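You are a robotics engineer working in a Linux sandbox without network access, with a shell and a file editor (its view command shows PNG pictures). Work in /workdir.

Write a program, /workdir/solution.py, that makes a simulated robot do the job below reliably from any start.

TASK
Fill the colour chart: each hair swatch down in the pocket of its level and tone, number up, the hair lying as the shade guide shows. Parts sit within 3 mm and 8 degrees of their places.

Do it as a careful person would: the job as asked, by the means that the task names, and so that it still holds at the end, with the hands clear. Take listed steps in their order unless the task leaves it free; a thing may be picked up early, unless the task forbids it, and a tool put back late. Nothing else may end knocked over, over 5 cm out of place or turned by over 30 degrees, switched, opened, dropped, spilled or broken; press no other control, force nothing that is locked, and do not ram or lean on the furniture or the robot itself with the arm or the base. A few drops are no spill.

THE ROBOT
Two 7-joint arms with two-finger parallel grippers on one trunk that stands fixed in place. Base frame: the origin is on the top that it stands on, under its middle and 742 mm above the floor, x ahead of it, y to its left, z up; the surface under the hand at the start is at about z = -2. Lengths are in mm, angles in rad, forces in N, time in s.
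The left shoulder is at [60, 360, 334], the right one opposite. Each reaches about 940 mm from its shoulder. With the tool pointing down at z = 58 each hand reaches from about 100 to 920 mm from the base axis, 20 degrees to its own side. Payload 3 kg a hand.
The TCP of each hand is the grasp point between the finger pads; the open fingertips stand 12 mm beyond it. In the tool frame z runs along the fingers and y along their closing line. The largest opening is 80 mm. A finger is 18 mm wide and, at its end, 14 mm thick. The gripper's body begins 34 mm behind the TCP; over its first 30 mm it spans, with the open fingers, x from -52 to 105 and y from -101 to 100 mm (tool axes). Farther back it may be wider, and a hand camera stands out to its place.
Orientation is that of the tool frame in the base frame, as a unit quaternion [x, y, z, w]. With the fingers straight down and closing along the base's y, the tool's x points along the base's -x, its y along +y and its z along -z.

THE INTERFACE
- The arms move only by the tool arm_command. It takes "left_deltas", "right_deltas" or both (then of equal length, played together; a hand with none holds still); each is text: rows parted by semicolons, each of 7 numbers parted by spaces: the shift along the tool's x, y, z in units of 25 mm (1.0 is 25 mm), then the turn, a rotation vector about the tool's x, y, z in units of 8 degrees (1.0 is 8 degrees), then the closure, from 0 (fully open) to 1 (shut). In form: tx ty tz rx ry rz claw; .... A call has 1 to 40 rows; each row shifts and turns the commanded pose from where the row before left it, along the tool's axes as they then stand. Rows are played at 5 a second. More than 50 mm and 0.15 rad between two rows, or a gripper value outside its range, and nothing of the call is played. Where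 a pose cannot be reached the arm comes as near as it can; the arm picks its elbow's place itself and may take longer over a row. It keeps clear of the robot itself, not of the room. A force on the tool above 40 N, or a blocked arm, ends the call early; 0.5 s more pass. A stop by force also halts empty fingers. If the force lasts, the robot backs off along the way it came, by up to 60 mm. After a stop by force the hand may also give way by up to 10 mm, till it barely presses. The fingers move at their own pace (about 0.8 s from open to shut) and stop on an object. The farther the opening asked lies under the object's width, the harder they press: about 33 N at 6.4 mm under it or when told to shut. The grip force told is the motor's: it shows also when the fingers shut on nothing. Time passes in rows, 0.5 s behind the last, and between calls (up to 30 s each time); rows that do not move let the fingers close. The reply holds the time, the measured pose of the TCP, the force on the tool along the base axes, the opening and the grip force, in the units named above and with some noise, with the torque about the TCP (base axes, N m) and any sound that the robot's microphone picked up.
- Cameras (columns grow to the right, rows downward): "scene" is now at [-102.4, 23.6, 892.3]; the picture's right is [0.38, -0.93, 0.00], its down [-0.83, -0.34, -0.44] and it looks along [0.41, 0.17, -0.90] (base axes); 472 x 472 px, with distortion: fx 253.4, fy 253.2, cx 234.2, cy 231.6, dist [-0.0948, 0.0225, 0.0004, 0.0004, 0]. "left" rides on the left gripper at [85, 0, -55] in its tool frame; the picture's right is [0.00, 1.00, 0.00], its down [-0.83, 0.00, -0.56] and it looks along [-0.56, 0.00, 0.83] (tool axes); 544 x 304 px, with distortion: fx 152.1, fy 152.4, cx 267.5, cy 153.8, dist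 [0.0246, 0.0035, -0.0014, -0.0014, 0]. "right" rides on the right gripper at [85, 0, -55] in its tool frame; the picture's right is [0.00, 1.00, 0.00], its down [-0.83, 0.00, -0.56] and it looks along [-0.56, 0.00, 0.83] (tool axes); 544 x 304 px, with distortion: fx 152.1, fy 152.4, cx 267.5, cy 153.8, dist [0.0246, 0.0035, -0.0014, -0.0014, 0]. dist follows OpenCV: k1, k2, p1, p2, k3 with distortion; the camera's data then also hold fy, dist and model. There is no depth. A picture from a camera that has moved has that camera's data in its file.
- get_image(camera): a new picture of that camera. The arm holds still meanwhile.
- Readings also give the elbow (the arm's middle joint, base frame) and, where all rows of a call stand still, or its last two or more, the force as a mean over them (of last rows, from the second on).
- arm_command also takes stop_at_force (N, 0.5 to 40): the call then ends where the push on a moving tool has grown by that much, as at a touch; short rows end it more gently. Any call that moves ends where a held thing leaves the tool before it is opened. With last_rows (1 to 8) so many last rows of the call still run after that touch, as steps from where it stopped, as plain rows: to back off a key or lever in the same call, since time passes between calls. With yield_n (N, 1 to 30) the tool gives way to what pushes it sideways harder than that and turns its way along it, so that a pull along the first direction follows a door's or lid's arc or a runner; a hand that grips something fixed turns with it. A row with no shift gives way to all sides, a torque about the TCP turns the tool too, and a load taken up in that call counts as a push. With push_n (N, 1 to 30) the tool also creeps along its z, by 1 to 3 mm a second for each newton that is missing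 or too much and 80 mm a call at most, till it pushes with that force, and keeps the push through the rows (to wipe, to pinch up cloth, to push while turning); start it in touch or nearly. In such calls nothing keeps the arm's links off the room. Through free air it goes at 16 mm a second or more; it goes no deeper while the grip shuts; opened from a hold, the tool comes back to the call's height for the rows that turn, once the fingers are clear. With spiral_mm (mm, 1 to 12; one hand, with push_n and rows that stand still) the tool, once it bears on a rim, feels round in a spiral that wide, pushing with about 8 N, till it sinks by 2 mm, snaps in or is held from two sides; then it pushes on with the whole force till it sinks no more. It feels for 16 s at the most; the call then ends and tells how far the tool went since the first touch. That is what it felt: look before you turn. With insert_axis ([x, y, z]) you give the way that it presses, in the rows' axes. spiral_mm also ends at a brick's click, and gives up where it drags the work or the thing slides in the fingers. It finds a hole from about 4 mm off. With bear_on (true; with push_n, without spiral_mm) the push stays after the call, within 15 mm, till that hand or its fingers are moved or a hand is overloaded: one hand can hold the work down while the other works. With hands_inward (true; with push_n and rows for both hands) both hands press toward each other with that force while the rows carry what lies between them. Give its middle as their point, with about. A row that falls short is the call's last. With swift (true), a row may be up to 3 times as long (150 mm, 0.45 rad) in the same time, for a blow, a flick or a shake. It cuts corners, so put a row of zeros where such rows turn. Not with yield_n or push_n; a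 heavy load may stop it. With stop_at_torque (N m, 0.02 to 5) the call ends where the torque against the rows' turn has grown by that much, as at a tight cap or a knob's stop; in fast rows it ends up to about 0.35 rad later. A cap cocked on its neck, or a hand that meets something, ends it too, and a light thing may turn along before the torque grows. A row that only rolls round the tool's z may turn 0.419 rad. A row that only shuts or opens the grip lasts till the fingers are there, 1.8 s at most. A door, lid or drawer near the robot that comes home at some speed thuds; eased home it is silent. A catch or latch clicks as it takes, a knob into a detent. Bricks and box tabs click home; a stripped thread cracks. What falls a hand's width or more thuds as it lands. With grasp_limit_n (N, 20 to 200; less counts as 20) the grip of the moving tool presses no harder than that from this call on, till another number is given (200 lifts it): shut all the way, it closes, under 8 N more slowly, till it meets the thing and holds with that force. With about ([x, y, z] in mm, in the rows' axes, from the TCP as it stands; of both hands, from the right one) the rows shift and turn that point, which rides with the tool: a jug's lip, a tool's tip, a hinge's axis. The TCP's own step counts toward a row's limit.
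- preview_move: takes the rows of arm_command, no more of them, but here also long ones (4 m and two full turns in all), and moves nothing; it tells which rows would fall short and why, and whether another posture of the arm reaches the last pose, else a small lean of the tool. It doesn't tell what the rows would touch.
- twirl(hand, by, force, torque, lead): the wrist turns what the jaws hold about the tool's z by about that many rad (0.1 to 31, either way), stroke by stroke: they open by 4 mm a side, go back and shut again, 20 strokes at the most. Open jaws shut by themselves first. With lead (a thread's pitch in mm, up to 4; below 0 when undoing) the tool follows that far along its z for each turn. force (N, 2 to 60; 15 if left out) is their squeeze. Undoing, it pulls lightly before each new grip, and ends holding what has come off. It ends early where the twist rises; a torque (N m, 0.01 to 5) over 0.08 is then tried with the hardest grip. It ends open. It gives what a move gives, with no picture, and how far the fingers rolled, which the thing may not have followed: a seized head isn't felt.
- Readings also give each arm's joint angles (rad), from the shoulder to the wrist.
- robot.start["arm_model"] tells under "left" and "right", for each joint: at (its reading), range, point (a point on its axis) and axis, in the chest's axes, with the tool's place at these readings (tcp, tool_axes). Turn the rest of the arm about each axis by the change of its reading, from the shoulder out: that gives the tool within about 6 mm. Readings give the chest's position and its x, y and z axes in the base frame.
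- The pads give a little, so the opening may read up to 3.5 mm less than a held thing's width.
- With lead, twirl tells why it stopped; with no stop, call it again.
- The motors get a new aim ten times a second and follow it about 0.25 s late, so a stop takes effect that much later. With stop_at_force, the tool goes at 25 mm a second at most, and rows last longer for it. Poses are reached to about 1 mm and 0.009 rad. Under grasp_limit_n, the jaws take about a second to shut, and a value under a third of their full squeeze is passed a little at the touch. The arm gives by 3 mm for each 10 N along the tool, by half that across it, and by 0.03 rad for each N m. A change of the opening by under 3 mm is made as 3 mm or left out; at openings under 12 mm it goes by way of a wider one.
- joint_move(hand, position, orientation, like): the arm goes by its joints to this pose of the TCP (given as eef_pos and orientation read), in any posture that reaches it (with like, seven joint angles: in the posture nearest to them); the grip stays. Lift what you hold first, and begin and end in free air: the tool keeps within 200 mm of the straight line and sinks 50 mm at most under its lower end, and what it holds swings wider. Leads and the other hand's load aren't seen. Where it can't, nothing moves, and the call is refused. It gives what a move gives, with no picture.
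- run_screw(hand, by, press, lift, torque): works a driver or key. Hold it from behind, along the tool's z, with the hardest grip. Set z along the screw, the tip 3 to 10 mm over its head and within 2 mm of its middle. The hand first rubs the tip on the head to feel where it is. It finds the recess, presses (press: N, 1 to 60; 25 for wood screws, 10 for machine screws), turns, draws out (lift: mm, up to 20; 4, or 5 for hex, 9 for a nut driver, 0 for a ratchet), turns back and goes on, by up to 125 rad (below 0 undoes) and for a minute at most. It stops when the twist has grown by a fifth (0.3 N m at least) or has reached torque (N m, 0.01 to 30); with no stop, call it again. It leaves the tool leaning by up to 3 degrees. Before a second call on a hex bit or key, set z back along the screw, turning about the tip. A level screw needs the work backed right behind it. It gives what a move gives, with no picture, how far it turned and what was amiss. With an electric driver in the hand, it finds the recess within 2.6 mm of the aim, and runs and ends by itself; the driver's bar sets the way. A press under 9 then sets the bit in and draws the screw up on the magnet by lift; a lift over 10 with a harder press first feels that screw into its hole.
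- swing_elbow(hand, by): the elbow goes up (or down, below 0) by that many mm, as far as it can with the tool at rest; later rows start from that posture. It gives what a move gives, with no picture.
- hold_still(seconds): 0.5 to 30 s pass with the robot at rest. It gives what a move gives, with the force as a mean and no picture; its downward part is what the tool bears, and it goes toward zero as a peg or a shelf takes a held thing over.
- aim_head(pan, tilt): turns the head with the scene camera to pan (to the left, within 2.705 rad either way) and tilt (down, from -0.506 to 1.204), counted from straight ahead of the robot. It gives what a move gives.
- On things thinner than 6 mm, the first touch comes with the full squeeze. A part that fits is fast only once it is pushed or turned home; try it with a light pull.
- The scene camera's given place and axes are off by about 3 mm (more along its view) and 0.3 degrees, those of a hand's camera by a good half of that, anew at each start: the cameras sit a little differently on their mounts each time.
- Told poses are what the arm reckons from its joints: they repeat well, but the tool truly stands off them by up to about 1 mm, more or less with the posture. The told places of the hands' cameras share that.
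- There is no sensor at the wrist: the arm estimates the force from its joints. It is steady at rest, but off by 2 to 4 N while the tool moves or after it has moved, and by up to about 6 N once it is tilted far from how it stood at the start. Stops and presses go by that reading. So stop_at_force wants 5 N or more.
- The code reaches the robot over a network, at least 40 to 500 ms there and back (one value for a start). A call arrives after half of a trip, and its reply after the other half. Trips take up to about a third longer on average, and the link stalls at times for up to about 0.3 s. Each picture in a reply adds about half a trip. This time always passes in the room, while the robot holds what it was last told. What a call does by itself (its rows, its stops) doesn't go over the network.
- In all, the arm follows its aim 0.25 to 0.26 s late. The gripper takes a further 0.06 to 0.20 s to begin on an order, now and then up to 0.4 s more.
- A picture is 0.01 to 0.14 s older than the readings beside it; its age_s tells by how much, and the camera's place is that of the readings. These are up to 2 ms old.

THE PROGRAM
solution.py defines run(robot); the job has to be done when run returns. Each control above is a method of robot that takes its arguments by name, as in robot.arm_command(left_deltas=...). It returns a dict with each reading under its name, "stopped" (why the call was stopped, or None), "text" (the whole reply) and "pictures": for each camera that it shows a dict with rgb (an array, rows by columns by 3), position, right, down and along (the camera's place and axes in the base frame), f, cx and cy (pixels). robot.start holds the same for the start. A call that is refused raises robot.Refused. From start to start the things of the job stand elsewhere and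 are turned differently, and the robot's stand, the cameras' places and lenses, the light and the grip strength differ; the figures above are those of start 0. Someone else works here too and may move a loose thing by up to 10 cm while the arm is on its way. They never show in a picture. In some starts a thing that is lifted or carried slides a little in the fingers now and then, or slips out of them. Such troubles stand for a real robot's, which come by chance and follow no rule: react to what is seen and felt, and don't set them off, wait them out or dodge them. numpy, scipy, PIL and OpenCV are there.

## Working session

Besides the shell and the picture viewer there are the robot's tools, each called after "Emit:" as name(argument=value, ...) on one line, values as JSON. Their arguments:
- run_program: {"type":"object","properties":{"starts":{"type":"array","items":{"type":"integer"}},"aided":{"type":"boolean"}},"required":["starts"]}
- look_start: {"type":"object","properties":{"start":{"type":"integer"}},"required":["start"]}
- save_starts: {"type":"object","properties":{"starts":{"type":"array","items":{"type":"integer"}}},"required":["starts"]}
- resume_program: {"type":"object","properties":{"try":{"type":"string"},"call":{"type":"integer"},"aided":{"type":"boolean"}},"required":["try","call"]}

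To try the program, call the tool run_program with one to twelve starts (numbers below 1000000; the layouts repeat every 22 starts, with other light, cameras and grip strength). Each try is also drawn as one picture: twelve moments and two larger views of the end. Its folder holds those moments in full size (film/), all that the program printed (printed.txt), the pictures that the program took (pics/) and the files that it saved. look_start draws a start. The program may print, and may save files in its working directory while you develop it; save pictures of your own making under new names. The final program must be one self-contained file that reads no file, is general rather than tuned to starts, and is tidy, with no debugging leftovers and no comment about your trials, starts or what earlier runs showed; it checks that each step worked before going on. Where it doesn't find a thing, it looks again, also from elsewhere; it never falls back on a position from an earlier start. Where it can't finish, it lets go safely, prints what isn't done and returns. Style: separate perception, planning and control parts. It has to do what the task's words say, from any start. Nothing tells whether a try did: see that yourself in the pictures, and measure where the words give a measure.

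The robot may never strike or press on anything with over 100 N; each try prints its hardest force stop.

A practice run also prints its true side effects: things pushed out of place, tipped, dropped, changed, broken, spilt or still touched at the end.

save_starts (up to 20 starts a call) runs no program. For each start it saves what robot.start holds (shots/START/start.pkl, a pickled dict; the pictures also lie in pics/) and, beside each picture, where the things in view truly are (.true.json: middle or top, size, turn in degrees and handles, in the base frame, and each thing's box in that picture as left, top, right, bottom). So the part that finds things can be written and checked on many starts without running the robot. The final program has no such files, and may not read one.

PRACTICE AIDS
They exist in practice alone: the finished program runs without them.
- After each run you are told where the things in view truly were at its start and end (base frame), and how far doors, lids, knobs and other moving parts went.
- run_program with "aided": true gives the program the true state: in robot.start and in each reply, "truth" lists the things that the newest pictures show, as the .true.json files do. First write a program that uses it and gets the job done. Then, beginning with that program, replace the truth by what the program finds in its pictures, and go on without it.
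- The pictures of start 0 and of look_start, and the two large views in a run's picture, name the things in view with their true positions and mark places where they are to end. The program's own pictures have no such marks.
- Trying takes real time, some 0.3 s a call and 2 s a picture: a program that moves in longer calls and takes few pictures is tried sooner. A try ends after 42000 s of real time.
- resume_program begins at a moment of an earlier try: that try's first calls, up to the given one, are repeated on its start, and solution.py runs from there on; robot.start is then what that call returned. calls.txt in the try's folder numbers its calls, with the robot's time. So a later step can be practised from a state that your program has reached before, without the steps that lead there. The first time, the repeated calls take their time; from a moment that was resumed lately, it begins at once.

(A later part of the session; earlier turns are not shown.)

```bash
cd /workdir/dev; cat src/c_planning.py
```

```text
# ----------------------------------------------------------------------------
# Planning
# ----------------------------------------------------------------------------

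LIFT = 42.0
ROW_LENGTH, ROW_TURN = 36.0, 0.14
RELEASE_GAP = 8.0
EASY, RELAY_COST, DRAG_COST, FAILURE_COST, CHANGE_COST = 4.0, 2.0, 3.0, 2.5, 1.5
JOINT_MARGIN = 0.06
ROBOT_MARGIN = 16.0
GUIDE_MARGIN = 9.0
BODY_MARGIN = 4.0
FINGER_MARGIN = 1.0
HAND_BOXES = (
    ((-22, -102, -115), (22, 102, -33)),
    ((77, -16, -78), (107, 16, -46)),
    ((20, -6, -97), (80, 6, -62)),
    ((-55, -17, -79), (-22, 17, -41)),
)


def pointing_down(heading, lean=(0, 0, 0)):
    """Tool orientation with the camera side toward a heading, then leaned about the base axes."""
    return pose_of(turn=lean) @ level_pose(0, 0, 0, heading) @ pose_of(turn=(np.pi, 0, 0))


def heading_and_lean(tools):
    axis = np.cross(-UP, tools[..., :3, 2])
    lean = unit(axis) * np.arctan2(length(axis), -tools[..., 2, 2])[..., None]
    upright = pose_of(turn=-lean) @ tools
    return np.arctan2(upright[..., 1, 0], upright[..., 0, 0]), lean


def finger_boxes(opening):
    boxes = []
    for side in (-1, 1):
        for half, near, far, z0, z1 in ((9, 0, 14, -6, FINGERTIP), (10, 4, 21, -18, -6), (11, 10, 27, -34, -18)):
            y0, y1 = sorted((side * (opening / 2 + near), side * (opening / 2 + far)))
            boxes.append(((-half, y0, z0), (half, y1, z1)))
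    return boxes


class Arm:
    """Kinematics of one arm, and balls that cover its links."""

    def __init__(self, model, chest):
        self.zero = np.array(model["at"])
        self.low, self.high = np.array(model["range"]).T + np.array([[JOINT_MARGIN], [-JOINT_MARGIN]])
        self.points = transform(chest, model["point"])
        self.axes = unit(np.array(model["axis"]) @ chest[:3, :3].T)
        turn = Rotation.from_matrix(np.array(model["tool_axes"]).T).as_rotvec()
        self.tool_at_zero = chest @ pose_of(model["tcp"], turn)
        self.shoulder = self.points[0]
        self.sense = np.sign(self.axes[0, 2])
        self.twists = np.zeros((7, 4, 4))
        self.twists[:, :3, :3] = np.cross(np.eye(3), self.axes[:, None])
        self.twists[:, :3, 3] = np.cross(self.points, self.axes)
        self.links, self.centres, self.radii = (np.array(column) for column in zip(*self.link_balls()))
        foot = [(0, 0, z, 72) for z in range(30, 300, 30)] + [(-85, 0, 20, 62), (-45, -25, 5, 57), (-45, 25, 5, 57)]
        self.foot = np.array(foot) + (*self.shoulder[:2], 0, 0)

    def link_balls(self):
        _, shoulder, upper, elbow, wrist, _, flange = self.points
        forearm = self.sense * self.axes[4]
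        aside = self.sense * self.axes[5]
        back = -self.tool_at_zero[:3, 2]
        balls = [(1, shoulder + d * self.axes[1], 60) for d in (-70, 0, 70)]
        balls += [(1, shoulder + share * (upper - shoulder), 60) for share in (0.3, 0.55, 0.8)]
        balls += [(3, elbow + d * self.axes[3], 60) for d in (-55, 55)]
        balls += [(4, wrist - d * forearm, 58) for d in (330, 270, 210)]
        balls += [(4, wrist - d * forearm + 75 * aside, 40) for d in (140, 70)]
        balls += [(4, wrist + d * aside, 55) for d in (0, 75)]
        balls += [(5, flange + d * back, 48) for d in (40, 70, 105, 145)]
        return balls

    def motions(self, joints):
        """How each link has moved from the model's posture, for a stack of postures."""
        angles = (joints - self.zero)[..., None, None]
        steps = np.eye(4) + np.sin(angles) * self.twists + (1 - np.cos(angles)) * (self.twists @ self.twists)
        return np.stack(list(itertools.accumulate(np.moveaxis(steps, -3, 0), np.matmul)), -3)

    def tool(self, joints):
        return self.motions(joints)[..., -1, :, :] @ self.tool_at_zero

    def balls(self, joints):
        return transform(self.motions(joints)[..., self.links, :, :], self.centres[:, None])[..., 0, :]

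    def hull(self, joints):
        """Balls (x, y, z, radius) round the links and the gripper."""
        gripper = transform(self.tool(joints), [(0, -65, -70), (0, 65, -70), (65, 0, -70), (0, 0, -35)])
        return np.vstack([with_radius(self.balls(joints), self.radii), with_radius(gripper, 55)])

    def bearing(self, tools):
        reach = place_of(tools) - self.shoulder
        return np.arctan2(reach[..., 1], reach[..., 0])

    def wound_heading(self, tool, joints):
        """The tool's heading, counted on through the turns that the last joint has made."""
        expected = self.bearing(tool) + np.pi - self.sense * joints[6]
        return expected + wrapped(heading_and_lean(tool)[0] - expected)

    def solve(self, tools, headings=None):
        """Postures with the elbow up for a stack of tool poses, and which of them reach."""
        bearing = self.bearing(tools)
        joints = np.tile([0, 0.3, 0, 2.2, 0, np.pi - 2.5, 0], (len(tools), 1))
        joints[:, 0] = self.sense * bearing
        if headings is None:
            middle = (self.low[6] + self.high[6]) / 2
            joints[:, 6] = middle + wrapped(self.sense * (bearing + np.pi - heading_and_lean(tools)[0]) - middle)
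        else:
            joints[:, 6] = self.sense * (bearing + np.pi - headings)
        scale = 300.0
        for pull in [0.4] * 16 + [0.0] * 8:
            motions = self.motions(joints)
            now = motions[:, -1] @ self.tool_at_zero
            turn = Rotation.from_matrix(tools[:, :3, :3] @ now[:, :3, :3].transpose(0, 2, 1)).as_rotvec()
            error = np.hstack([(place_of(tools) - place_of(now)) / scale, turn])
            axes = (motions[..., :3, :3] @ self.axes[..., None])[..., 0]
            levers = place_of(now)[:, None] - transform(motions, self.points[:, None])[:, :, 0]
            columns = np.concatenate([np.cross(axes, levers) / scale, axes], -1)
            jacobian = columns.transpose(0, 2, 1)
            wish = -pull * joints * (0, 0, 1, 0, 0.5, 0, 0)
            wish += 2 * pull * (np.clip(joints, self.low + 0.15, self.high - 0.15) - joints)
            missing = error[..., None] - jacobian @ wish[..., None]
            step = wish + (columns @ np.linalg.solve(jacobian @ columns + 1e-3 * np.eye(6), missing))[..., 0]
            joints = np.clip(joints + step / np.maximum(1, length(step) / 0.6)[:, None], self.low, self.high)
        return joints, length(error) < 0.004

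    def strain(self, joints):
        """How awkward postures are: 0 for an easy one."""
        near_limit = np.maximum(0, 0.25 - np.minimum(joints - self.low, self.high - joints)).sum(-1)
        stretched = np.maximum(0, 1.0 - joints[..., 3])
        return 4 * near_limit + 2 * stretched + 0.7 * abs(joints[..., 2]) + 0.4 * abs(joints[..., 4])

    def rest_pose(self):
        """High over the arm's own side, out of the other arm's way and of the scene camera's view."""
        return moved(pointing_down(np.pi), self.shoulder + (310, -30 * self.sense, 160))


def swatch_points():
    block = grid((-10, 0, 10), (-8, 0, 8), (0, BLOCK_HEIGHT))
    hair = [(side * half, y, z) for side in (-1, 0, 1) for half, y, z in ((8.5, -18, 13), (10.5, -28, 12), (12, -38, 10), (12.5, -48, 6))]
    return np.vstack([block, hair])


SWATCH_POINTS = swatch_points()
RIM_POINTS = grid((-14, 0, 14), (-12, 0, 12), [RIM_HEIGHT - FINGER_MARGIN])
POST_BALLS = np.array([(20 - 0.2 * max(z, 100), 0, z, 25) for z in range(60, 900, 20)])
POST_FOOT = np.array([(48 * np.cos(a), 48 * np.sin(a), z, 15) for a in np.arange(-2, 2.1, 0.25) for z in (10, 40)])


def with_radius(points, radius):
    return np.column_stack([points, np.broadcast_to(radius, len(points))])


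class Room:
    """What one arm has to keep clear of."""

    def __init__(self, arm, other_arm, other_joints, chart, guide, outline, swatches):
        self.arm, self.chart, self.guide, self.outline = arm, chart, guide, outline
        other = other_arm.hull(other_joints)
        self.robot = np.vstack([POST_BALLS, other_arm.foot, other]) + (0, 0, 0, ROBOT_MARGIN)
        self.own_foot = arm.foot + (0, 0, 0, ROBOT_MARGIN)
        slope = np.linspace(0, 1, 24)[:, None] * (0, GUIDE_DEPTH, GUIDE_HEIGHT)
        half = np.array([GUIDE_WIDTH / 2, 0, 0])
        edges = np.vstack([slope - half, slope + half, slope[-1] + np.linspace(-1, 1, 30)[:, None] * half])
        low = [transform(pose, SWATCH_POINTS) for pose in swatches]
        low += [transform(chart.pocket(shade), RIM_POINTS) for shade in SHADES]
        self.things = np.vstack([with_radius(transform(guide, edges), GUIDE_MARGIN), with_radius(np.vstack(low), 0), POST_FOOT])

    def guide_distance(self, points):
        x, y, z = np.moveaxis(transform(inverse(self.guide), points), -1, 0)
        face = (z * GUIDE_DEPTH - y * GUIDE_HEIGHT) / np.hypot(GUIDE_DEPTH, GUIDE_HEIGHT)
        return np.maximum.reduce([face, abs(x) - GUIDE_WIDTH / 2, z - GUIDE_HEIGHT]) - GUIDE_MARGIN

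    def fixture_distance(self, points):
        on_chart = transform(inverse(self.chart.pose), points)
        return np.minimum.reduce([box_distance(on_chart, BOARD_BOX), box_distance(on_chart, TABS_BOX), self.guide_distance(points)])

    def surface_distance(self, points):
        return np.minimum(self.fixture_distance(points), points[..., 2] - self.chart.table + FINGER_MARGIN)

    def ground_slack(self, swatches):
        """Free table round swatches that lie at these poses."""
        points = transform(swatches, SWATCH_POINTS * (1, 1, 0) + UP)
        low = self.things[self.things[:, 2] < self.chart.table + 30]
        things = (length(points[..., None, :2] - low[:, :2]) - low[:, 3]).min(-1)
        edge = inside_distance(self.outline, points) - 40
        return np.minimum.reduce([things, self.fixture_distance(points), edge]).min(-1)

    def box_slack(self, frames, boxes, balls, reach):
        """Least gap between boxes that ride on the frames and the room."""
        places = place_of(frames)
        balls = balls[box_distance(balls[:, :3], (places.min(0), places.max(0))) < reach + balls[:, 3]]
        local = transform(inverse(frames), balls[:, :3])
        gaps = [(box_distance(local, box) - balls[:, 3]).min(-1, initial=99) for box in boxes]
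        outer = np.vstack([corners(box) for box in boxes])
        return np.minimum.reduce(gaps + [self.surface_distance(transform(frames, outer)).min(-1)])

    def finger_slack(self, tools, opening):
        return self.box_slack(tools, finger_boxes(opening), self.things, 100) - FINGER_MARGIN

    def load_slack(self, swatches):
        return self.box_slack(swatches, (BLOCK_BOX, HAIR_BOX), self.things, 70) - BODY_MARGIN

    def body_slack(self, tools, joints):
        """Room to spare for the gripper's body and the arm's links."""
        arm = self.arm
        hand = self.box_slack(tools, HAND_BOXES, np.vstack([self.things, self.robot, self.own_foot]), 190) - BODY_MARGIN
        balls = arm.balls(joints)
        upper, wrist, moving = arm.links <= 1, arm.links >= 4, slice(3, None)
        local = transform(inverse(tools), balls[:, upper])
        gaps = [box_distance(local, box) - arm.radii[upper] - ROBOT_MARGIN for box in HAND_BOXES]
        gaps += [self.guide_distance(balls) - arm.radii - 15]
        gaps += [(length(balls[:, moving, None] - self.robot[:, :3]) - self.robot[:, 3]).min(-1) - arm.radii[moving]]
        gaps += [(length(balls[:, wrist, None] - self.own_foot[:, :3]) - self.own_foot[:, 3]).min(-1) - arm.radii[wrist]]
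        return np.minimum(hand, np.hstack(gaps).min(-1))

    def intrusion(self, tools):
        """How far the gripper comes into the space of the post's plate or out over the table's far edges."""
        plate = grid(np.linspace(20, POST_PLATE[1][0], 5), np.linspace(POST_PLATE[0][1], POST_PLATE[1][1], 5), (87, 105))
        local = transform(inverse(tools), plate)
        inside = np.minimum.reduce([box_distance(local, box) for box in HAND_BOXES]) < BODY_MARGIN
        depth = (inside * (POST_PLATE[1][0] + 10 - plate[:, 0])).max(-1)
        wrist = transform(tools, [(0, 0, -250)])[:, 0]
        return depth + np.maximum(0, 70 - inside_distance(self.outline, wrist)) * (wrist[:, 0] > 250)

    def judge(self, tools, opening):
        """Cost of standing at each tool pose: infinite where the arm can't."""
        costs = np.full(len(tools), np.inf)
        fingers = self.finger_slack(tools, opening)
        able = np.flatnonzero(fingers > 0)
        if len(able):
            joints, reached = self.arm.solve(tools[able])
            body = self.body_slack(tools[able], joints)
            cost = self.arm.strain(joints) + np.maximum(0, 15 - body) / 8 + self.intrusion(tools[able]) / 2
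            costs[able] = np.where(reached & (body > 0), cost, np.inf)
        return costs


@dataclass(eq=False)
class Grasp:
    """The tool's pose in a swatch's frame, the width it meets there and the opening to come with."""

    tool: np.ndarray
    width: float
    opening: float
    cost: float


def block_grasp(heading, pitch):
    """The fingers on the two sides of the block, high enough to clear a pocket's rim."""
    height = RIM_HEIGHT + 1.5 + (FINGERTIP - 3) * np.cos(pitch) + 9 * abs(np.sin(pitch))
    tool = shift(z=height) @ pointing_down(heading) @ pose_of(turn=(0, pitch, 0)) @ shift(z=-3)
    return Grasp(tool, BLOCK_WIDTH, BLOCK_WIDTH + 12, 3 * abs(pitch) + 0.5 * (heading > 0))


def end_grasp(heading, pitch):
    """The fingers on the two ends of the swatch, where there is no room beside it."""
    height = 1.2 + FINGERTIP * np.cos(pitch) + 9 * abs(np.sin(pitch))
    tool = shift(0, -20, 8) @ pointing_down(heading) @ pose_of(turn=(0, pitch, 0)) @ shift(z=(8 - height) / np.cos(pitch))
    return Grasp(tool, SWATCH_LENGTH, SWATCH_LENGTH + 10, 1.5 + 3 * abs(pitch))


def top_touch(heading, pitch):
    """The shut fingertips on top of the block, to draw it out of a tight place."""
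    tip = shift(9 * np.sign(pitch), 0, -FINGERTIP)
    nearer = shift(-np.clip(8 * pitch, -5, 5))
    tool = shift(z=BLOCK_HEIGHT) @ pointing_down(heading) @ nearer @ pose_of(turn=(0, pitch, 0)) @ tip
    return Grasp(tool, 0, 0, 2 * abs(pitch))


GRASPS = [block_grasp(*angles[::-1]) for angles in np.radians(grid((0, -12, 12, -24, 20, -33), (-90, 90)))]
END_GRASPS = [end_grasp(*angles) for angles in np.radians(grid((0, 180), (0, -12, 12, -24, 20)))]
TOUCHES = [top_touch(*angles) for angles in np.radians(grid(range(0, 360, 15), (0, -15, 15, -26, 30, -35, 44, 55)))]


def squeezed(held, grasp):
    """A swatch's pose in the tool's frame once the closing fingers have centred and aligned it."""
    error = held @ grasp.tool
    return pose_of(place_of(error) * (1, 0, 1), turn_between(np.eye(4), error) * (0, 1, 0)) @ inverse(grasp.tool)


def visit_costs(room, swatches, grasps, opening=None):
    """Cost of coming down with each grasp (columns) to each swatch pose (rows) and going up again."""
    tools = (np.reshape(swatches, (-1, 1, 4, 4)) @ np.array([grasp.tool for grasp in grasps])).reshape(-1, 4, 4)
    costs = room.judge(np.vstack([tools, moved(tools, LIFT * UP)]), opening or grasps[0].opening)
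    return costs.reshape(2, -1, len(grasps)).max(0)


@dataclass
class Move:
    """One handling of a swatch: how it is taken and where it is left."""

    cost: float
    kind: str = None
    swatch: Swatch = None
    hand: str = None
    grasp: Grasp = None
    target: np.ndarray = None


def cheapest(moves):
    return min([Move(np.inf), *moves], key=lambda move: move.cost)


class Planner:
    """Chooses what to do next, with which hand and from where to look."""

    def __init__(self, arms, scene):
        self.arms, self.scene = arms, scene
        self.rest_joints = {hand: arm.solve(arm.rest_pose()[None])[0][0] for hand, arm in arms.items()}
        self.seating = {}

    def room(self, hand, without=None, other_joints=None, also=()):
        scene, other = self.scene, other_hand(hand)
        swatches = [swatch.pose for swatch in scene.swatches if swatch is not without] + list(also)
        joints = self.rest_joints[other] if other_joints is None else other_joints
        return Room(self.arms[hand], self.arms[other], joints, scene.chart, scene.guide, scene.outline, swatches)

    def seating_costs(self, hand, swatch):
        if (hand, swatch.shade) not in self.seating:
            chart = self.scene.chart
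            room = self.room(hand, swatch, also=[chart.pocket(shade) for shade in SHADES if shade != swatch.shade])
            costs = visit_costs(room, chart.pocket(swatch.shade), GRASPS, BLOCK_WIDTH + RELEASE_GAP)
            self.seating[hand, swatch.shade] = costs[0]
        return self.seating[hand, swatch.shade]

    def taking_costs(self, hand, swatch, poses, grasps):
        own = [grasp.cost + FAILURE_COST * swatch.failures[hand, grasp] for grasp in grasps]
        return visit_costs(self.room(hand, swatch), poses, grasps) + own

    def onward_costs(self, swatch, poses, count=len(GRASPS)):
        """Cost of getting a swatch from each of these poses into its pocket."""
        costs = []
        for hand in HANDS:
            seating = np.minimum(self.seating_costs(hand, swatch)[:count], 2 * RELAY_COST)
            costs.append((self.taking_costs(hand, swatch, poses, GRASPS[:count]) + seating).min(1))
        return np.min(costs, 0)

    def insertion(self, hand, swatch):
        costs = self.taking_costs(hand, swatch, swatch.pose, GRASPS)[0] + self.seating_costs(hand, swatch)
        return Move(costs.min(), "insert", swatch, hand, GRASPS[costs.argmin()], self.scene.chart.pocket(swatch.shade))

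    def free_places(self, room, near, count=24):
        """Swatch poses on bare table, the nearest first."""
        chart = self.scene.chart
        points = transform(chart.pose, grid(span(440, 40), span(320, 40), [0]))
        places = []
        for point in sorted(points, key=lambda point: length(point - near) + 0.5 * length(point - place_of(chart.pose))):
            poses = level_pose(*point, np.arange(8) * np.pi / 4) @ shift(y=20)
            if room.ground_slack(poses[:1]) > 20:
                places.append(poses[room.ground_slack(poses) > 20])
                if len(places) == count:
                    break
        return np.vstack(places)

    def relay(self, hand, swatch, grasps):
        """Put the swatch down where one of the hands can take it on."""
        taking = self.taking_costs(hand, swatch, swatch.pose, grasps)[0]
        if np.isinf(taking.min()):
            return Move(np.inf)
        room, grasp = self.room(hand, swatch), grasps[taking.argmin()]
        places = self.free_places(room, place_of(swatch.pose))
        costs = visit_costs(room, places, [grasp])[:, 0] + self.onward_costs(swatch, places, 2)
        costs += length(place_of(places) - place_of(swatch.pose)) / 500
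        return Move(taking.min() + costs.min() + RELAY_COST, "relay", swatch, hand, grasp, places[costs.argmin()])

    def drag(self, hand, swatch):
        """Draw the swatch along a free lane to where it can be taken."""
        room = self.room(hand, swatch)
        least = min(5.0, room.ground_slack(swatch.pose[None])[0] - 1)
        lanes = []
        for heading in yaw_of(room.chart.pose) + np.arange(16) * np.pi / 8:
            lane = moved(swatch.pose, np.arange(10, 210, 10)[:, None] * (np.cos(heading), np.sin(heading), 0))
            lanes.append(lane[np.minimum.accumulate(room.ground_slack(lane)) > least][2::3])
        touching = self.taking_costs(hand, swatch, swatch.pose, TOUCHES)[0]
        best = np.argsort(touching)[:5]
        moves = []
        for lane in filter(len, lanes if np.isfinite(touching.min()) else ()):
            way = np.maximum.accumulate(visit_costs(room, lane, [TOUCHES[i] for i in best]))
            halfway = 30 - length(place_of(lane) - place_of(room.chart.pose)) / 30
            onward = np.minimum(self.onward_costs(swatch, lane), halfway) + 0.25 * np.arange(len(lane))
            costs = (way + touching[best]) / 2 + onward[:, None] + DRAG_COST
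            stop, touch = np.unravel_index(costs.argmin(), costs.shape)
            moves.append(Move(costs.min(), "drag", swatch, hand, TOUCHES[best[touch]], lane[stop]))
        return cheapest(moves)

    def next_move(self, swatches, active):
        """The easy swatches go first, which makes room round the hard ones."""
        moves = [self.insertion(hand, swatch) for hand in HANDS for swatch in swatches]
        easy = [move for move in moves if move.cost < EASY]
        if easy:
            return min(easy, key=lambda move: move.cost + CHANGE_COST * (move.hand != active))
        for hand, swatch in itertools.product(HANDS, swatches):
            moves += [self.relay(hand, swatch, GRASPS), self.relay(hand, swatch, END_GRASPS), self.drag(hand, swatch)]
        return cheapest(moves)

    def stands_over(self, move):
        """Where to look from before taking a swatch: the camera over it if there is room, then the fingers."""
        hover = moved(move.swatch.pose @ move.grasp.tool, LIFT * UP)
        aside = (place_of(move.swatch.pose) - transform(hover, [CAMERA_PLACE])[0]) * (1, 1, 0)
        way = moved(hover, np.linspace(0, 0.9, 7)[:, None] * aside)
        costs = self.room(move.hand).judge(way, move.grasp.opening)
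        clear = way[np.maximum.accumulate(costs) < costs[0] + 1]
        return [clear[-1], hover] if len(clear) > 2 and length(aside) > 30 else [hover]

    def chart_outlooks(self):
        """Tool poses from which a hand camera sees the whole chart with its headings."""
        places = [(-20, -65, 180), (-20, -30, 205), (-40, -90, 160), (10, -50, 230)]
        return [self.scene.chart.pose @ moved(pointing_down(-np.pi / 2), place) for place in places]

    def outlooks(self, point, height, tools):
        """Hands and tool poses from which to look at a point, the best first; tools are where they are now."""
        rows = grid(np.arange(12) * np.pi / 6, np.radians((0, -17, 17, -34, 34)), (65, 20), (1, 1.4))
        heading, pitch, aside, far = rows.T
        poses = moved(pointing_down(heading), point) @ pose_of(turn=pitch[:, None] * (0, 1, 0))
        poses = poses @ pose_of(-np.column_stack([aside, 0 * aside, height * far]))
        cameras = transform(poses, [CAMERA_PLACE])[:, 0] - point
        poor = 4 * (1 - unit(cameras)[:, 2]) + 2 * (far - 1) + abs(pitch)
        poor[place_of(poses)[:, 2] < self.scene.chart.table + BLOCK_HEIGHT + LIFT] = np.inf
        choices = []
        for hand, tool in tools.items():
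            way = length(place_of(poses) - place_of(tool)) / 400 + abs(wrapped(heading - heading_and_lean(tool)[0])) / 3
            costs = self.room(hand).judge(poses, FULL_OPENING) + poor + way
            choices += [(costs[i], hand, poses[i]) for i in np.argsort(costs)[:3] if np.isfinite(costs[i])]
        return [choice[1:] for choice in sorted(choices, key=lambda choice: choice[0])]


def tools_at(states):
    """Tool poses from rows of x, y, z, wound heading and the leans about x and y."""
    lean = np.concatenate([states[..., 4:], np.zeros_like(states[..., :1])], -1)
    return moved(pointing_down(states[..., 3], lean), states[..., :3])


def state_of(arm, tool, joints):
    return np.r_[place_of(tool), arm.wound_heading(tool, joints), heading_and_lean(tool)[1][:2]]


def rows_needed(change):
    return np.hypot(length(change[..., :3]) / ROW_LENGTH, 1.1 * length(change[..., 3:]) / ROW_TURN)


def states_between(start, goal, density=1):
    return np.linspace(start, goal, int(density * rows_needed(goal - start)) + 2)[1:]


def via_states(start, goal, count=40):
    """States that a detour may pass: near its two ends and scattered between them."""
    random = np.random.default_rng(0)
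    shares = np.r_[np.zeros((count, 6)), np.ones((count, 6)), random.random((2 * count, 2)).repeat(3, 1)]
    states = start + shares * (goal - start)
    spread = random.uniform(40, 260, (len(states), 1))
    states[:, :3] += spread * random.uniform((-1, -1, -0.5), (1, 1, 1), (len(states), 3))
    states[:, 2] = np.maximum(states[:, 2], min(start[2], goal[2]))
    states[2 * count:, 4:] = 0
    return states


def routes(room, tool, joints, goal_tool, opening, held=None):
    """Clear ways to a tool pose as stacks of poses, the shortest first."""
    arm = room.arm
    ends = np.array([state_of(arm, tool, joints), state_of(arm, goal_tool, arm.solve(goal_tool[None])[0][0])])

    def slacks(states):
        tools = tools_at(states)
        postures, reached = arm.solve(tools, states[:, 3])
        gaps = [reached - 0.5, room.finger_slack(tools, opening) - 12, room.body_slack(tools, postures) - 4, -room.intrusion(tools)]
        return np.array(gaps + ([] if held is None else [room.load_slack(tools @ held)]))

    allowed = np.minimum(slacks(ends).min(1, keepdims=True), 0) - 0.3
    nodes = np.vstack([ends, via_states(*ends)])
    nodes = nodes[(slacks(nodes) > allowed).all(0)]
    costs = rows_needed(nodes[:, None] - nodes) + 1

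    @functools.cache
    def clear(a, b):
        return (slacks(states_between(nodes[a], nodes[b], 2)) > allowed).all()

    for _ in range(400):
        distances, towards_goal = dijkstra(costs, indices=1, return_predecessors=True)
        if np.isinf(distances[0]):
            return
        path = [0]
        while path[-1] != 1:
            path.append(towards_goal[path[-1]])
        legs = list(zip(path, path[1:]))
        blocked = next((leg for leg in legs if not clear(*leg)), None)
        if blocked is None:
            yield tools_at(np.vstack([states_between(nodes[a], nodes[b]) for a, b in legs]))
            blocked = max(legs, key=lambda leg: costs[leg])
        costs[blocked] = costs[blocked[::-1]] = 0
        for node in set(blocked) - {0, 1}:
            costs[node] *= 1.15
            costs[:, node] *= 1.15
```

```bash
cd /workdir/dev; cat src/e_job.py; cat dbg.py build.sh logs.py setup.py
```

```text
# ----------------------------------------------------------------------------
# The job
# ----------------------------------------------------------------------------

MOST_STEPS = 90
MOST_SEARCHES = 10
CLOSE_LOOK, WIDE_LOOK = 65.0, 170.0


class Job:
    """Finds the chart and the swatches and puts them in one by one, checking each step."""

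    def __init__(self, robot):
        self.robot = robot
        readings = dict(robot.start)
        chest = pose_of(readings["chest position"], Rotation.from_matrix(np.transpose(readings["chest axes"])).as_rotvec())
        self.arms = {name: Arm(readings["arm_model"][name], chest) for name in HANDS}
        self.hands = {name: Hand(robot, name, readings) for name in HANDS}
        self.active = None
        self.scene = self.planner = None

    # Getting about

    def go(self, name, goal, load=None, held=None, beyond=()):
        """Take a hand to a pose by a clear route, provided that it can go on to the poses beyond."""
        if self.active not in (None, name):
            self.park()
        hand = self.hands[name]
        room = self.planner.room(name, load, self.hands[other_hand(name)].joints)
        for route in itertools.islice(routes(room, hand.tool, hand.joints, goal, max(hand.width, hand.opening), held), 3):
            if hand.can_follow(np.array([*route, *beyond])):
                self.active = name
                if not hand.travel(route):
                    raise Setback("the arm was stopped on its way")
                return
        raise Setback("no clear way")

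    def park(self):
        """Bring the working hand back to its rest, in its usual posture."""
        name = self.active
        if name is not None:
            pose, joints = self.arms[name].rest_pose(), self.planner.rest_joints[name]
            self.go(name, pose)
            if abs(self.hands[name].joints - joints).max() > 0.3:
                self.hands[name].take_posture(pose, joints)
            self.active = None

    # Looking

    def picture(self, name):
        view = self.hands[name].look() if name in HANDS else View(self.robot.get_image(camera=name)["pictures"][name])
        view.hide_balls(POST_BALLS)
        for hand, arm in self.arms.items():
            view.hide_balls(np.vstack([arm.hull(self.hands[hand].joints), arm.foot]))
        return view

    def clear_view(self):
        """Raise both hands to their rests, and find how their cameras sit."""
        for name, hand in self.hands.items():
            views, tools, rest = [View(self.robot.start["pictures"][name])], [hand.tool], self.arms[name].rest_pose()
            raised = moved(hand.aim, max(0, GUIDE_HEIGHT + 60 - hand.aim[2, 3]) * UP)
            hand.travel(np.vstack([straight_line(hand.aim, raised, ROW_LENGTH), straight_line(raised, rest, ROW_LENGTH)]))
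            hand.take_posture(rest, self.arms[name].solve(rest[None])[0][0])
            hand.mount = find_camera_mount(views + [hand.look()], tools + [hand.tool])

    def overviews(self):
        for name in ("scene", *HANDS):
            yield self.picture(name)
        for pan in (0.0, 0.5, -0.5):
            self.robot.aim_head(pan=pan, tilt=1.1)
            yield self.picture("scene")

    def find_scene(self):
        for view in self.overviews():
            rough = find_chart_outline(view)
            guide = None if rough is None else find_guide(view, Chart(rough))
            if guide is not None:
                self.scene = Scene(Chart(rough), guide, find_table_outline(view, rough[2, 3]))
                self.planner = Planner(self.arms, self.scene)
                if any([self.study_chart(name) for name in HANDS]):
                    self.scene.guide = find_guide(view, self.scene.chart)
                    return
        raise Setback("the chart and its guide weren't found")

    def study_chart(self, name):
        """Locate the chart exactly and read which pocket takes which shade."""
        views = []
        for tool in self.planner.chart_outlooks():
            with contextlib.suppress(Setback):
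                self.go(name, tool)
                views.append(self.picture(name))
                pose = locate_chart(views[-1], self.scene.chart.pose)
                if pose is not None:
                    levels = read_headings(views, pose, LEVEL_HEADING, LEVEL_PLACES, LEVELS)
                    tones = read_headings(views, pose, TONE_HEADING, TONE_PLACES, TONES)
                    if levels and tones:
                        self.scene.chart = Chart(pose, levels, tones)
                        self.hands[name].blur = find_blur(views[-1], self.scene.chart)
                        return True
        return False

    def look_at(self, point, height=CLOSE_LOOK):
        """A picture of a place from nearby, and the swatches whose numbers it shows."""
        tools = {name: hand.tool for name, hand in self.hands.items()}
        for name, tool in self.planner.outlooks(point + BLOCK_HEIGHT * UP, height, tools):
            with contextlib.suppress(Setback):
                self.go(name, tool)
                view = self.picture(name)
                return view, self.scene.note(view, point, 170)
        raise Setback("a place can't be seen from nearby")

    def search(self):
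        """Look for the missing swatches: where something shows from afar, then where little shows."""
        scene = self.scene
        self.park()
        views = [self.picture(name) for name in ("scene", *HANDS)]
        spots = [spot for view in views for spot in scene.spots(view)]
        point, visited, sweeps = place_of(scene.chart.pose), [], 8
        while scene.missing():
            spots = [spot for spot in spots if not any(swatch.covers(spot) for swatch in scene.swatches)]
            spots = [spot for spot in spots if all(length(spot - place) > 30 for place in visited)]
            if spots:
                point, height = min(spots, key=lambda spot: length(spot - point)), CLOSE_LOOK
                visited.append(point)
            elif sweeps:
                point, height, sweeps = scene.least_seen(views), WIDE_LOOK, sweeps - 1
            else:
                return
            with contextlib.suppress(Setback):
                view, _ = self.look_at(point, height)
                if height == WIDE_LOOK:
                    spots += [spot for spot in scene.spots(view) if length(spot - point) < 300]
                    views.append(view)

    def confirm(self, swatch, seen):
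        if swatch not in seen:
            self.scene.swatches = [known for known in self.scene.swatches if known is not swatch]
            raise Setback(f"{swatch.shade} is no longer where it was")

    # Handling

    def hover(self, move):
        """Stand over the swatch and see exactly where it lies; tells the tool pose that takes it."""
        hand, swatch, shade = self.hands[move.hand], move.swatch, move.swatch.shade
        hand.opening = move.grasp.opening
        tool = swatch.pose @ move.grasp.tool
        views = []
        for stand in self.planner.stands_over(move):
            self.go(move.hand, stand, beyond=[moved(tool, LIFT * UP), tool])
            views.append(self.picture(move.hand))
            self.confirm(swatch, self.scene.note(views[-1], place_of(swatch.pose), 120 if len(views) == 1 else 30))
        if swatch.shade != shade:
            raise Setback(f"{shade} reads as {swatch.shade} from nearby")
        swatch.pose = refine(swatch.pose, (3, 3, 1, 0, 0, 0.2), number_clues(views, shade))
        tool = swatch.pose @ move.grasp.tool
        if self.planner.room(move.hand, swatch).finger_slack(tool[None], hand.opening)[0] < -FINGER_MARGIN:
            raise Setback(f"no room for the fingers at {shade}")
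        return tool

    def pick(self, move):
        """Lift the swatch; tells its pose in the tool's frame."""
        hand = self.hands[move.hand]
        if not hand.descend(self.hover(move), BLOCK_HEIGHT):
            raise Setback(f"the fingers met something at {move.swatch.shade}")
        hand.grip(0, 200 if move.grasp.width == BLOCK_WIDTH else 20)
        held = squeezed(inverse(hand.tool) @ move.swatch.pose, move.grasp)
        if not (hand.holds(move.grasp.width) and hand.rise(LIFT) and hand.holds(move.grasp.width)):
            raise Setback(f"{move.swatch.shade} isn't held")
        return held

    def insert(self, move):
        scene, hand, swatch = self.scene, self.hands[move.hand], move.swatch
        held = self.pick(move)
        tool = move.target @ inverse(held)
        self.go(move.hand, moved(tool, (LIFT - BOARD_HEIGHT) * UP), swatch, held, [tool])
        for _ in range(3):
            view = self.picture(move.hand)
            held = find_held(view, hand.tool, held, swatch.shade)
            pocket = locate_pocket(view, scene.chart, swatch.shade, scene.filled())
            seated = hand.seat(pocket @ inverse(held))
            if seated:
                hand.grip(BLOCK_WIDTH + RELEASE_GAP)
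            hand.rise(LIFT - BOARD_HEIGHT)
            if seated:
                swatch.pose = pocket
                self.confirm(swatch, scene.note(self.picture(move.hand), place_of(pocket), 20))
                return
        raise Setback(f"{swatch.shade} doesn't go into its pocket")

    def relay(self, move):
        hand, swatch = self.hands[move.hand], move.swatch
        held = self.pick(move)
        tool = move.target @ inverse(held)
        self.go(move.hand, moved(tool, LIFT * UP), swatch, held, [tool])
        hand.descend(tool, 4)
        hand.grip(move.grasp.opening)
        hand.rise(LIFT)
        swatch.pose = move.target
        self.confirm(swatch, self.scene.note(self.picture(move.hand), place_of(swatch.pose), 60))

    def drag(self, move):
        hand, swatch = self.hands[move.hand], move.swatch
        tool = self.hover(move)
        way = (place_of(move.target) - place_of(swatch.pose)) * (1, 1, 0)
        hand.descend(moved(tool, -1.8 * UP), 5)
        hand.move(moved(tool, way - 1.8 * UP), force=12)
        swatch.pose = moved(swatch.pose, (place_of(hand.tool) - place_of(tool)) * (1, 1, 0))
        hand.rise(LIFT)
        self.confirm(swatch, self.scene.note(self.picture(move.hand), place_of(swatch.pose), 120))

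    def recover(self):
        hand = self.hands[self.active]
        if hand.opening == 0 and hand.width > 10:
            raise RuntimeError("holding")
        hand.rise(max(1, self.scene.chart.table + BLOCK_HEIGHT + LIFT - hand.aim[2, 3]))

    # The whole

    def fill_chart(self):
        scene, searches = self.scene, MOST_SEARCHES
        for _ in range(MOST_STEPS):
            move = Move(np.inf)
            try:
                if scene.missing() and searches:
                    searches -= 1
                    self.search()
                move = self.planner.next_move([swatch for swatch in scene.loose() if swatch.shade not in scene.filled()], self.active)
                if move.kind is None:
                    return
                getattr(self, move.kind)(move)
            except Setback as setback:
                print(f"Setback: {setback}.")
                if move.kind:
                    move.swatch.failures[move.hand, move.grasp] += 1
                self.recover()


def run(robot):
    job = Job(robot)
    job.clear_view()
    job.find_scene()
    job.fill_chart()
    job.park()
    print("Not done:", set(SHADES) - job.scene.filled())


# ---- debug wrapper ----
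import time, pickle, traceback
np.set_printoptions(suppress=True,precision=2,linewidth=220)
LOG=[];DBG={'truth':[]}
def _p(*a): print('%6.1f'%DBG['job'].hands['left'].readings['clock'],*a)
def _pp(P): return '%s %.1f'%(place_of(P).round(1),np.degrees(yaw_of(P)))+(' tilt %.0f'%np.degrees(tilt_of(P)) if tilt_of(P)>.02 else '')
def _wrap(cls,name,after=None,before=None):
    f=getattr(cls,name)
    def g(self,*a,**k):
        if before: before(self,*a,**k)
        r=f(self,*a,**k)
        if after: after(self,r,*a,**k)
        return r
    setattr(cls,name,g)
class _R:
    def __init__(s,r): s.r=r;s.start=r.start;s.Refused=r.Refused;s.n=0
    def __getattr__(s,k):
        f=getattr(s.r,k)
        def g(**a):
            r=f(**a);s.n+=1
            if k=='get_image':
                DBG['truth']=r.get('truth',[]);c=a['camera'];j=DBG['job'];h=j.hands.get(c)
                LOG.append(dict(n=s.n,cam=c,truth=DBG['truth'],tool=h and h.tool,width=h and h.width,mount=h and h.mount,blur=h and h.blur,phase=DBG.get('phase'),chart=j.scene and j.scene.chart.pose,guide=j.scene and j.scene.guide,notes=[]))
            if k=='preview_move' and 'short' in r['text']: _p('   PREVIEW',r['text'][:170],'...',r['text'][-130:])
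            if k=='arm_command' and (r['stopped'] or 'out of reach' in r['text']):
                h=[x for x in HANDS if x+'_deltas' in a][0];_p('   STOP #%d'%s.n,(r['stopped'] or r['text'][r['text'].index('out of reach'):])[:130],r[h+'_eef_pos'],r[h+'_ft_force'],r[h+'_gripper_width'])
            if 'spiral_mm' in a: _p('   SPIRAL',r['text'][r['text'].index('right_elbow'):][30:400])
            return r
        return g
def _move(self,m):
    DBG['phase']=m.kind;_p('#%d'%self.robot.n,m.kind.upper(),m.swatch.shade,m.hand,'cost %.1f'%m.cost,_pp(m.swatch.pose),'h%d p%d'%(np.degrees(heading_and_lean(m.grasp.tool)[0]).round(),np.degrees(np.arcsin(m.grasp.tool[2,0])).round()),'' if m.kind=='insert' else _pp(m.target))
for _k in ('insert','relay','drag'): _wrap(Job,_k,before=_move)
_wrap(Job,'look_at',before=lambda s,p,h=0:(DBG.update(phase='look'),_p('#%d'%s.robot.n,'look',p.round(),h)))
_wrap(Job,'search',before=lambda s:_p('SEARCH',len(s.scene.missing())),after=lambda s,r:_p('search done',s.scene.missing(),len(s.scene.swatches)))
_wrap(Job,'study_chart',lambda s,r,n:_p('chart',n,r,_pp(s.scene.chart.pose),s.scene.chart.levels,s.scene.chart.tones,'blur %.1f'%s.hands[n].blur,'mount',s.hands[n].mount))
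_wrap(Job,'find_scene',lambda s,r:_p('guide',_pp(s.scene.guide@shift(0,96.5)),[(t['centre'],t['yaw']) for l in LOG for t in l['truth'] if t['name']!='hair swatch'][:1]))
_wrap(Hand,'seat',lambda s,r,g,*a:_p('   seat',r,(place_of(s.tool)-place_of(g))@g[:3,:3],'F',s.reading('ft_force'),s.width))
_fn=find_numbers
def find_numbers(view,*a):
    t=time.time();R=_fn(view,*a);LOG[-1]['notes']+=[('read',r.pose,r.scores,r.sharpness) for r in R]
    _p('   read',' '.join('%s(%.2f/%.1f/%.1f)'%(r.shade,r.scores.max(),r.sharpness,-np.sort(r.evidence)[-2]) for r in R),'%.1fs'%(time.time()-t));return R
_fh=find_held
def find_held(view,tool,held,shade,*a):
    P=tool@held;F=refine(P,(.5,3,3,.15,.01,.02),number_clues([view],shade));r=_fh(view,tool,held,shade,*a);LOG[-1]['notes'].append(('held',held,shade,r))
    _p('   held',place_of(inverse(P)@F),np.degrees(turn_between(P,F)),clue_scores(number_clues([view],shade),P),clue_scores(number_clues([view],shade),F),'' if r is held else 'LOST' if r is None else ('SLID',place_of(inverse(held)@r),np.degrees(turn_between(held,r))));return r
_lp=locate_pocket
def locate_pocket(view,chart,shade,filled):
    r=_lp(view,chart,shade,filled);LOG[-1]['notes'].append(('pocket',r,shade,set(filled)));_p('   pocket',place_of(inverse(chart.pocket(shade))@r));return r
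_wrap(Job,'__init__',lambda s,r,*a:DBG.update(job=s))
_run=run
def run(robot):
    t=time.process_time()
    try: _run(_R(robot))
    except Exception: print(traceback.format_exc())
    pickle.dump(LOG,open('log.pkl','wb'));print('cpu %.0f'%(time.process_time()-t),'pics',len(LOG));print('.\n'*1+' '*1500)
#!/bin/bash
# build.sh [debug]
cd /workdir/dev; cat src/[a-y]_*.py > sol.py
if [ -n "$1" ]; then cat sol.py "$@" > ../solution.py; else cp sol.py ../solution.py; fi
from common import *
from sol import *
import glob,time,sys
np.set_printoptions(suppress=True,precision=2,linewidth=200)
def runlog(n):
    d=glob.glob('/workdir/runs/%03d_*'%int(n))[0];L=pickle.load(open(d+'/log.pkl','rb'))
    F=[f for f in sorted(glob.glob(d+'/pics/*.png'),key=lambda f:int(f.split('/')[-1].split('_')[0])) if '/000_' not in f]
    assert len(F)==len(L),(len(F),len(L))
    for l,f in zip(L,F): l['file']=f
    return L
def view(l,hide=True):
    p=loadpic(l['file'])
    if l['cam']=='scene': return View(p)
    v=View(p,l['mount'],l['blur'])
    if hide: v.hide_gripper(l['tool'],l['width'])
    return v
def crop(v,P,half=30,k=8,lines=()):
    c=v.project(P).round().astype(int)-half
    M=np.array([[k,0,-k*c[0]+(k-1)/2],[0,k,-k*c[1]+(k-1)/2]],float)
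    im=cv2.warpAffine(v.rgb[:,:,::-1].astype(np.uint8),M,(2*half*k,)*2,flags=cv2.INTER_CUBIC)
    for L,col in zip(lines,((0,0,255),(0,255,0),(255,0,0),(0,255,255))*9): cv2.polylines(im,[(16*(v.project(L)@M[:,:2].T+M[:,2])).astype(np.int32)],True,col,1,cv2.LINE_AA,4)
    return im
def mont(ims,cols,f='/workdir/tmp/a.png'):
    ims=list(ims);ims+=[ims[0]*0]*(-len(ims)%cols);cv2.imwrite(f,np.vstack([np.hstack(ims[i:i+cols]) for i in range(0,len(ims),cols)]))
TOP=np.array([(-10,-8,18),(10,-8,18),(10,8,18),(-10,8,18.)])
from common import load,truth,pickle,loadpic
from sol import *
import time,sys
np.set_printoptions(suppress=True,precision=2,linewidth=200)
S=pickle.load(open('/workdir/dev/scenes.pkl','rb'))
def desc(g): 
    h,l=heading_and_lean(g.tool);return 'h%d pitch %d'%(round(np.degrees(h)),round(np.degrees(np.arcsin(g.tool[2,0]))))
def setup(i):
    s=load(i);c,g,o=S[i];ch=Chart(c);chest=pose_of(s['chest position'])
    arms={h:Arm(s['arm_model'][h],chest) for h in HANDS};sc=Scene(ch,g,o);pl=Planner(arms,sc)
    P=[level_pose(*t['centre'][:2],c[2,3],np.radians(t['yaw']))@shift(0,20) for t in truth(i) if t['name']=='hair swatch']
    perm=np.random.default_rng(i).permutation(16)
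    sc.swatches=[Swatch(p,np.eye(16)[k]) for p,k in zip(P,perm)]
    return sc,pl
def only(sc,x,y):
    sc.swatches=[min(sc.swatches,key=lambda w:length(place_of(w.pose)[:2]-(x,y)))];return sc.swatches[0]
```

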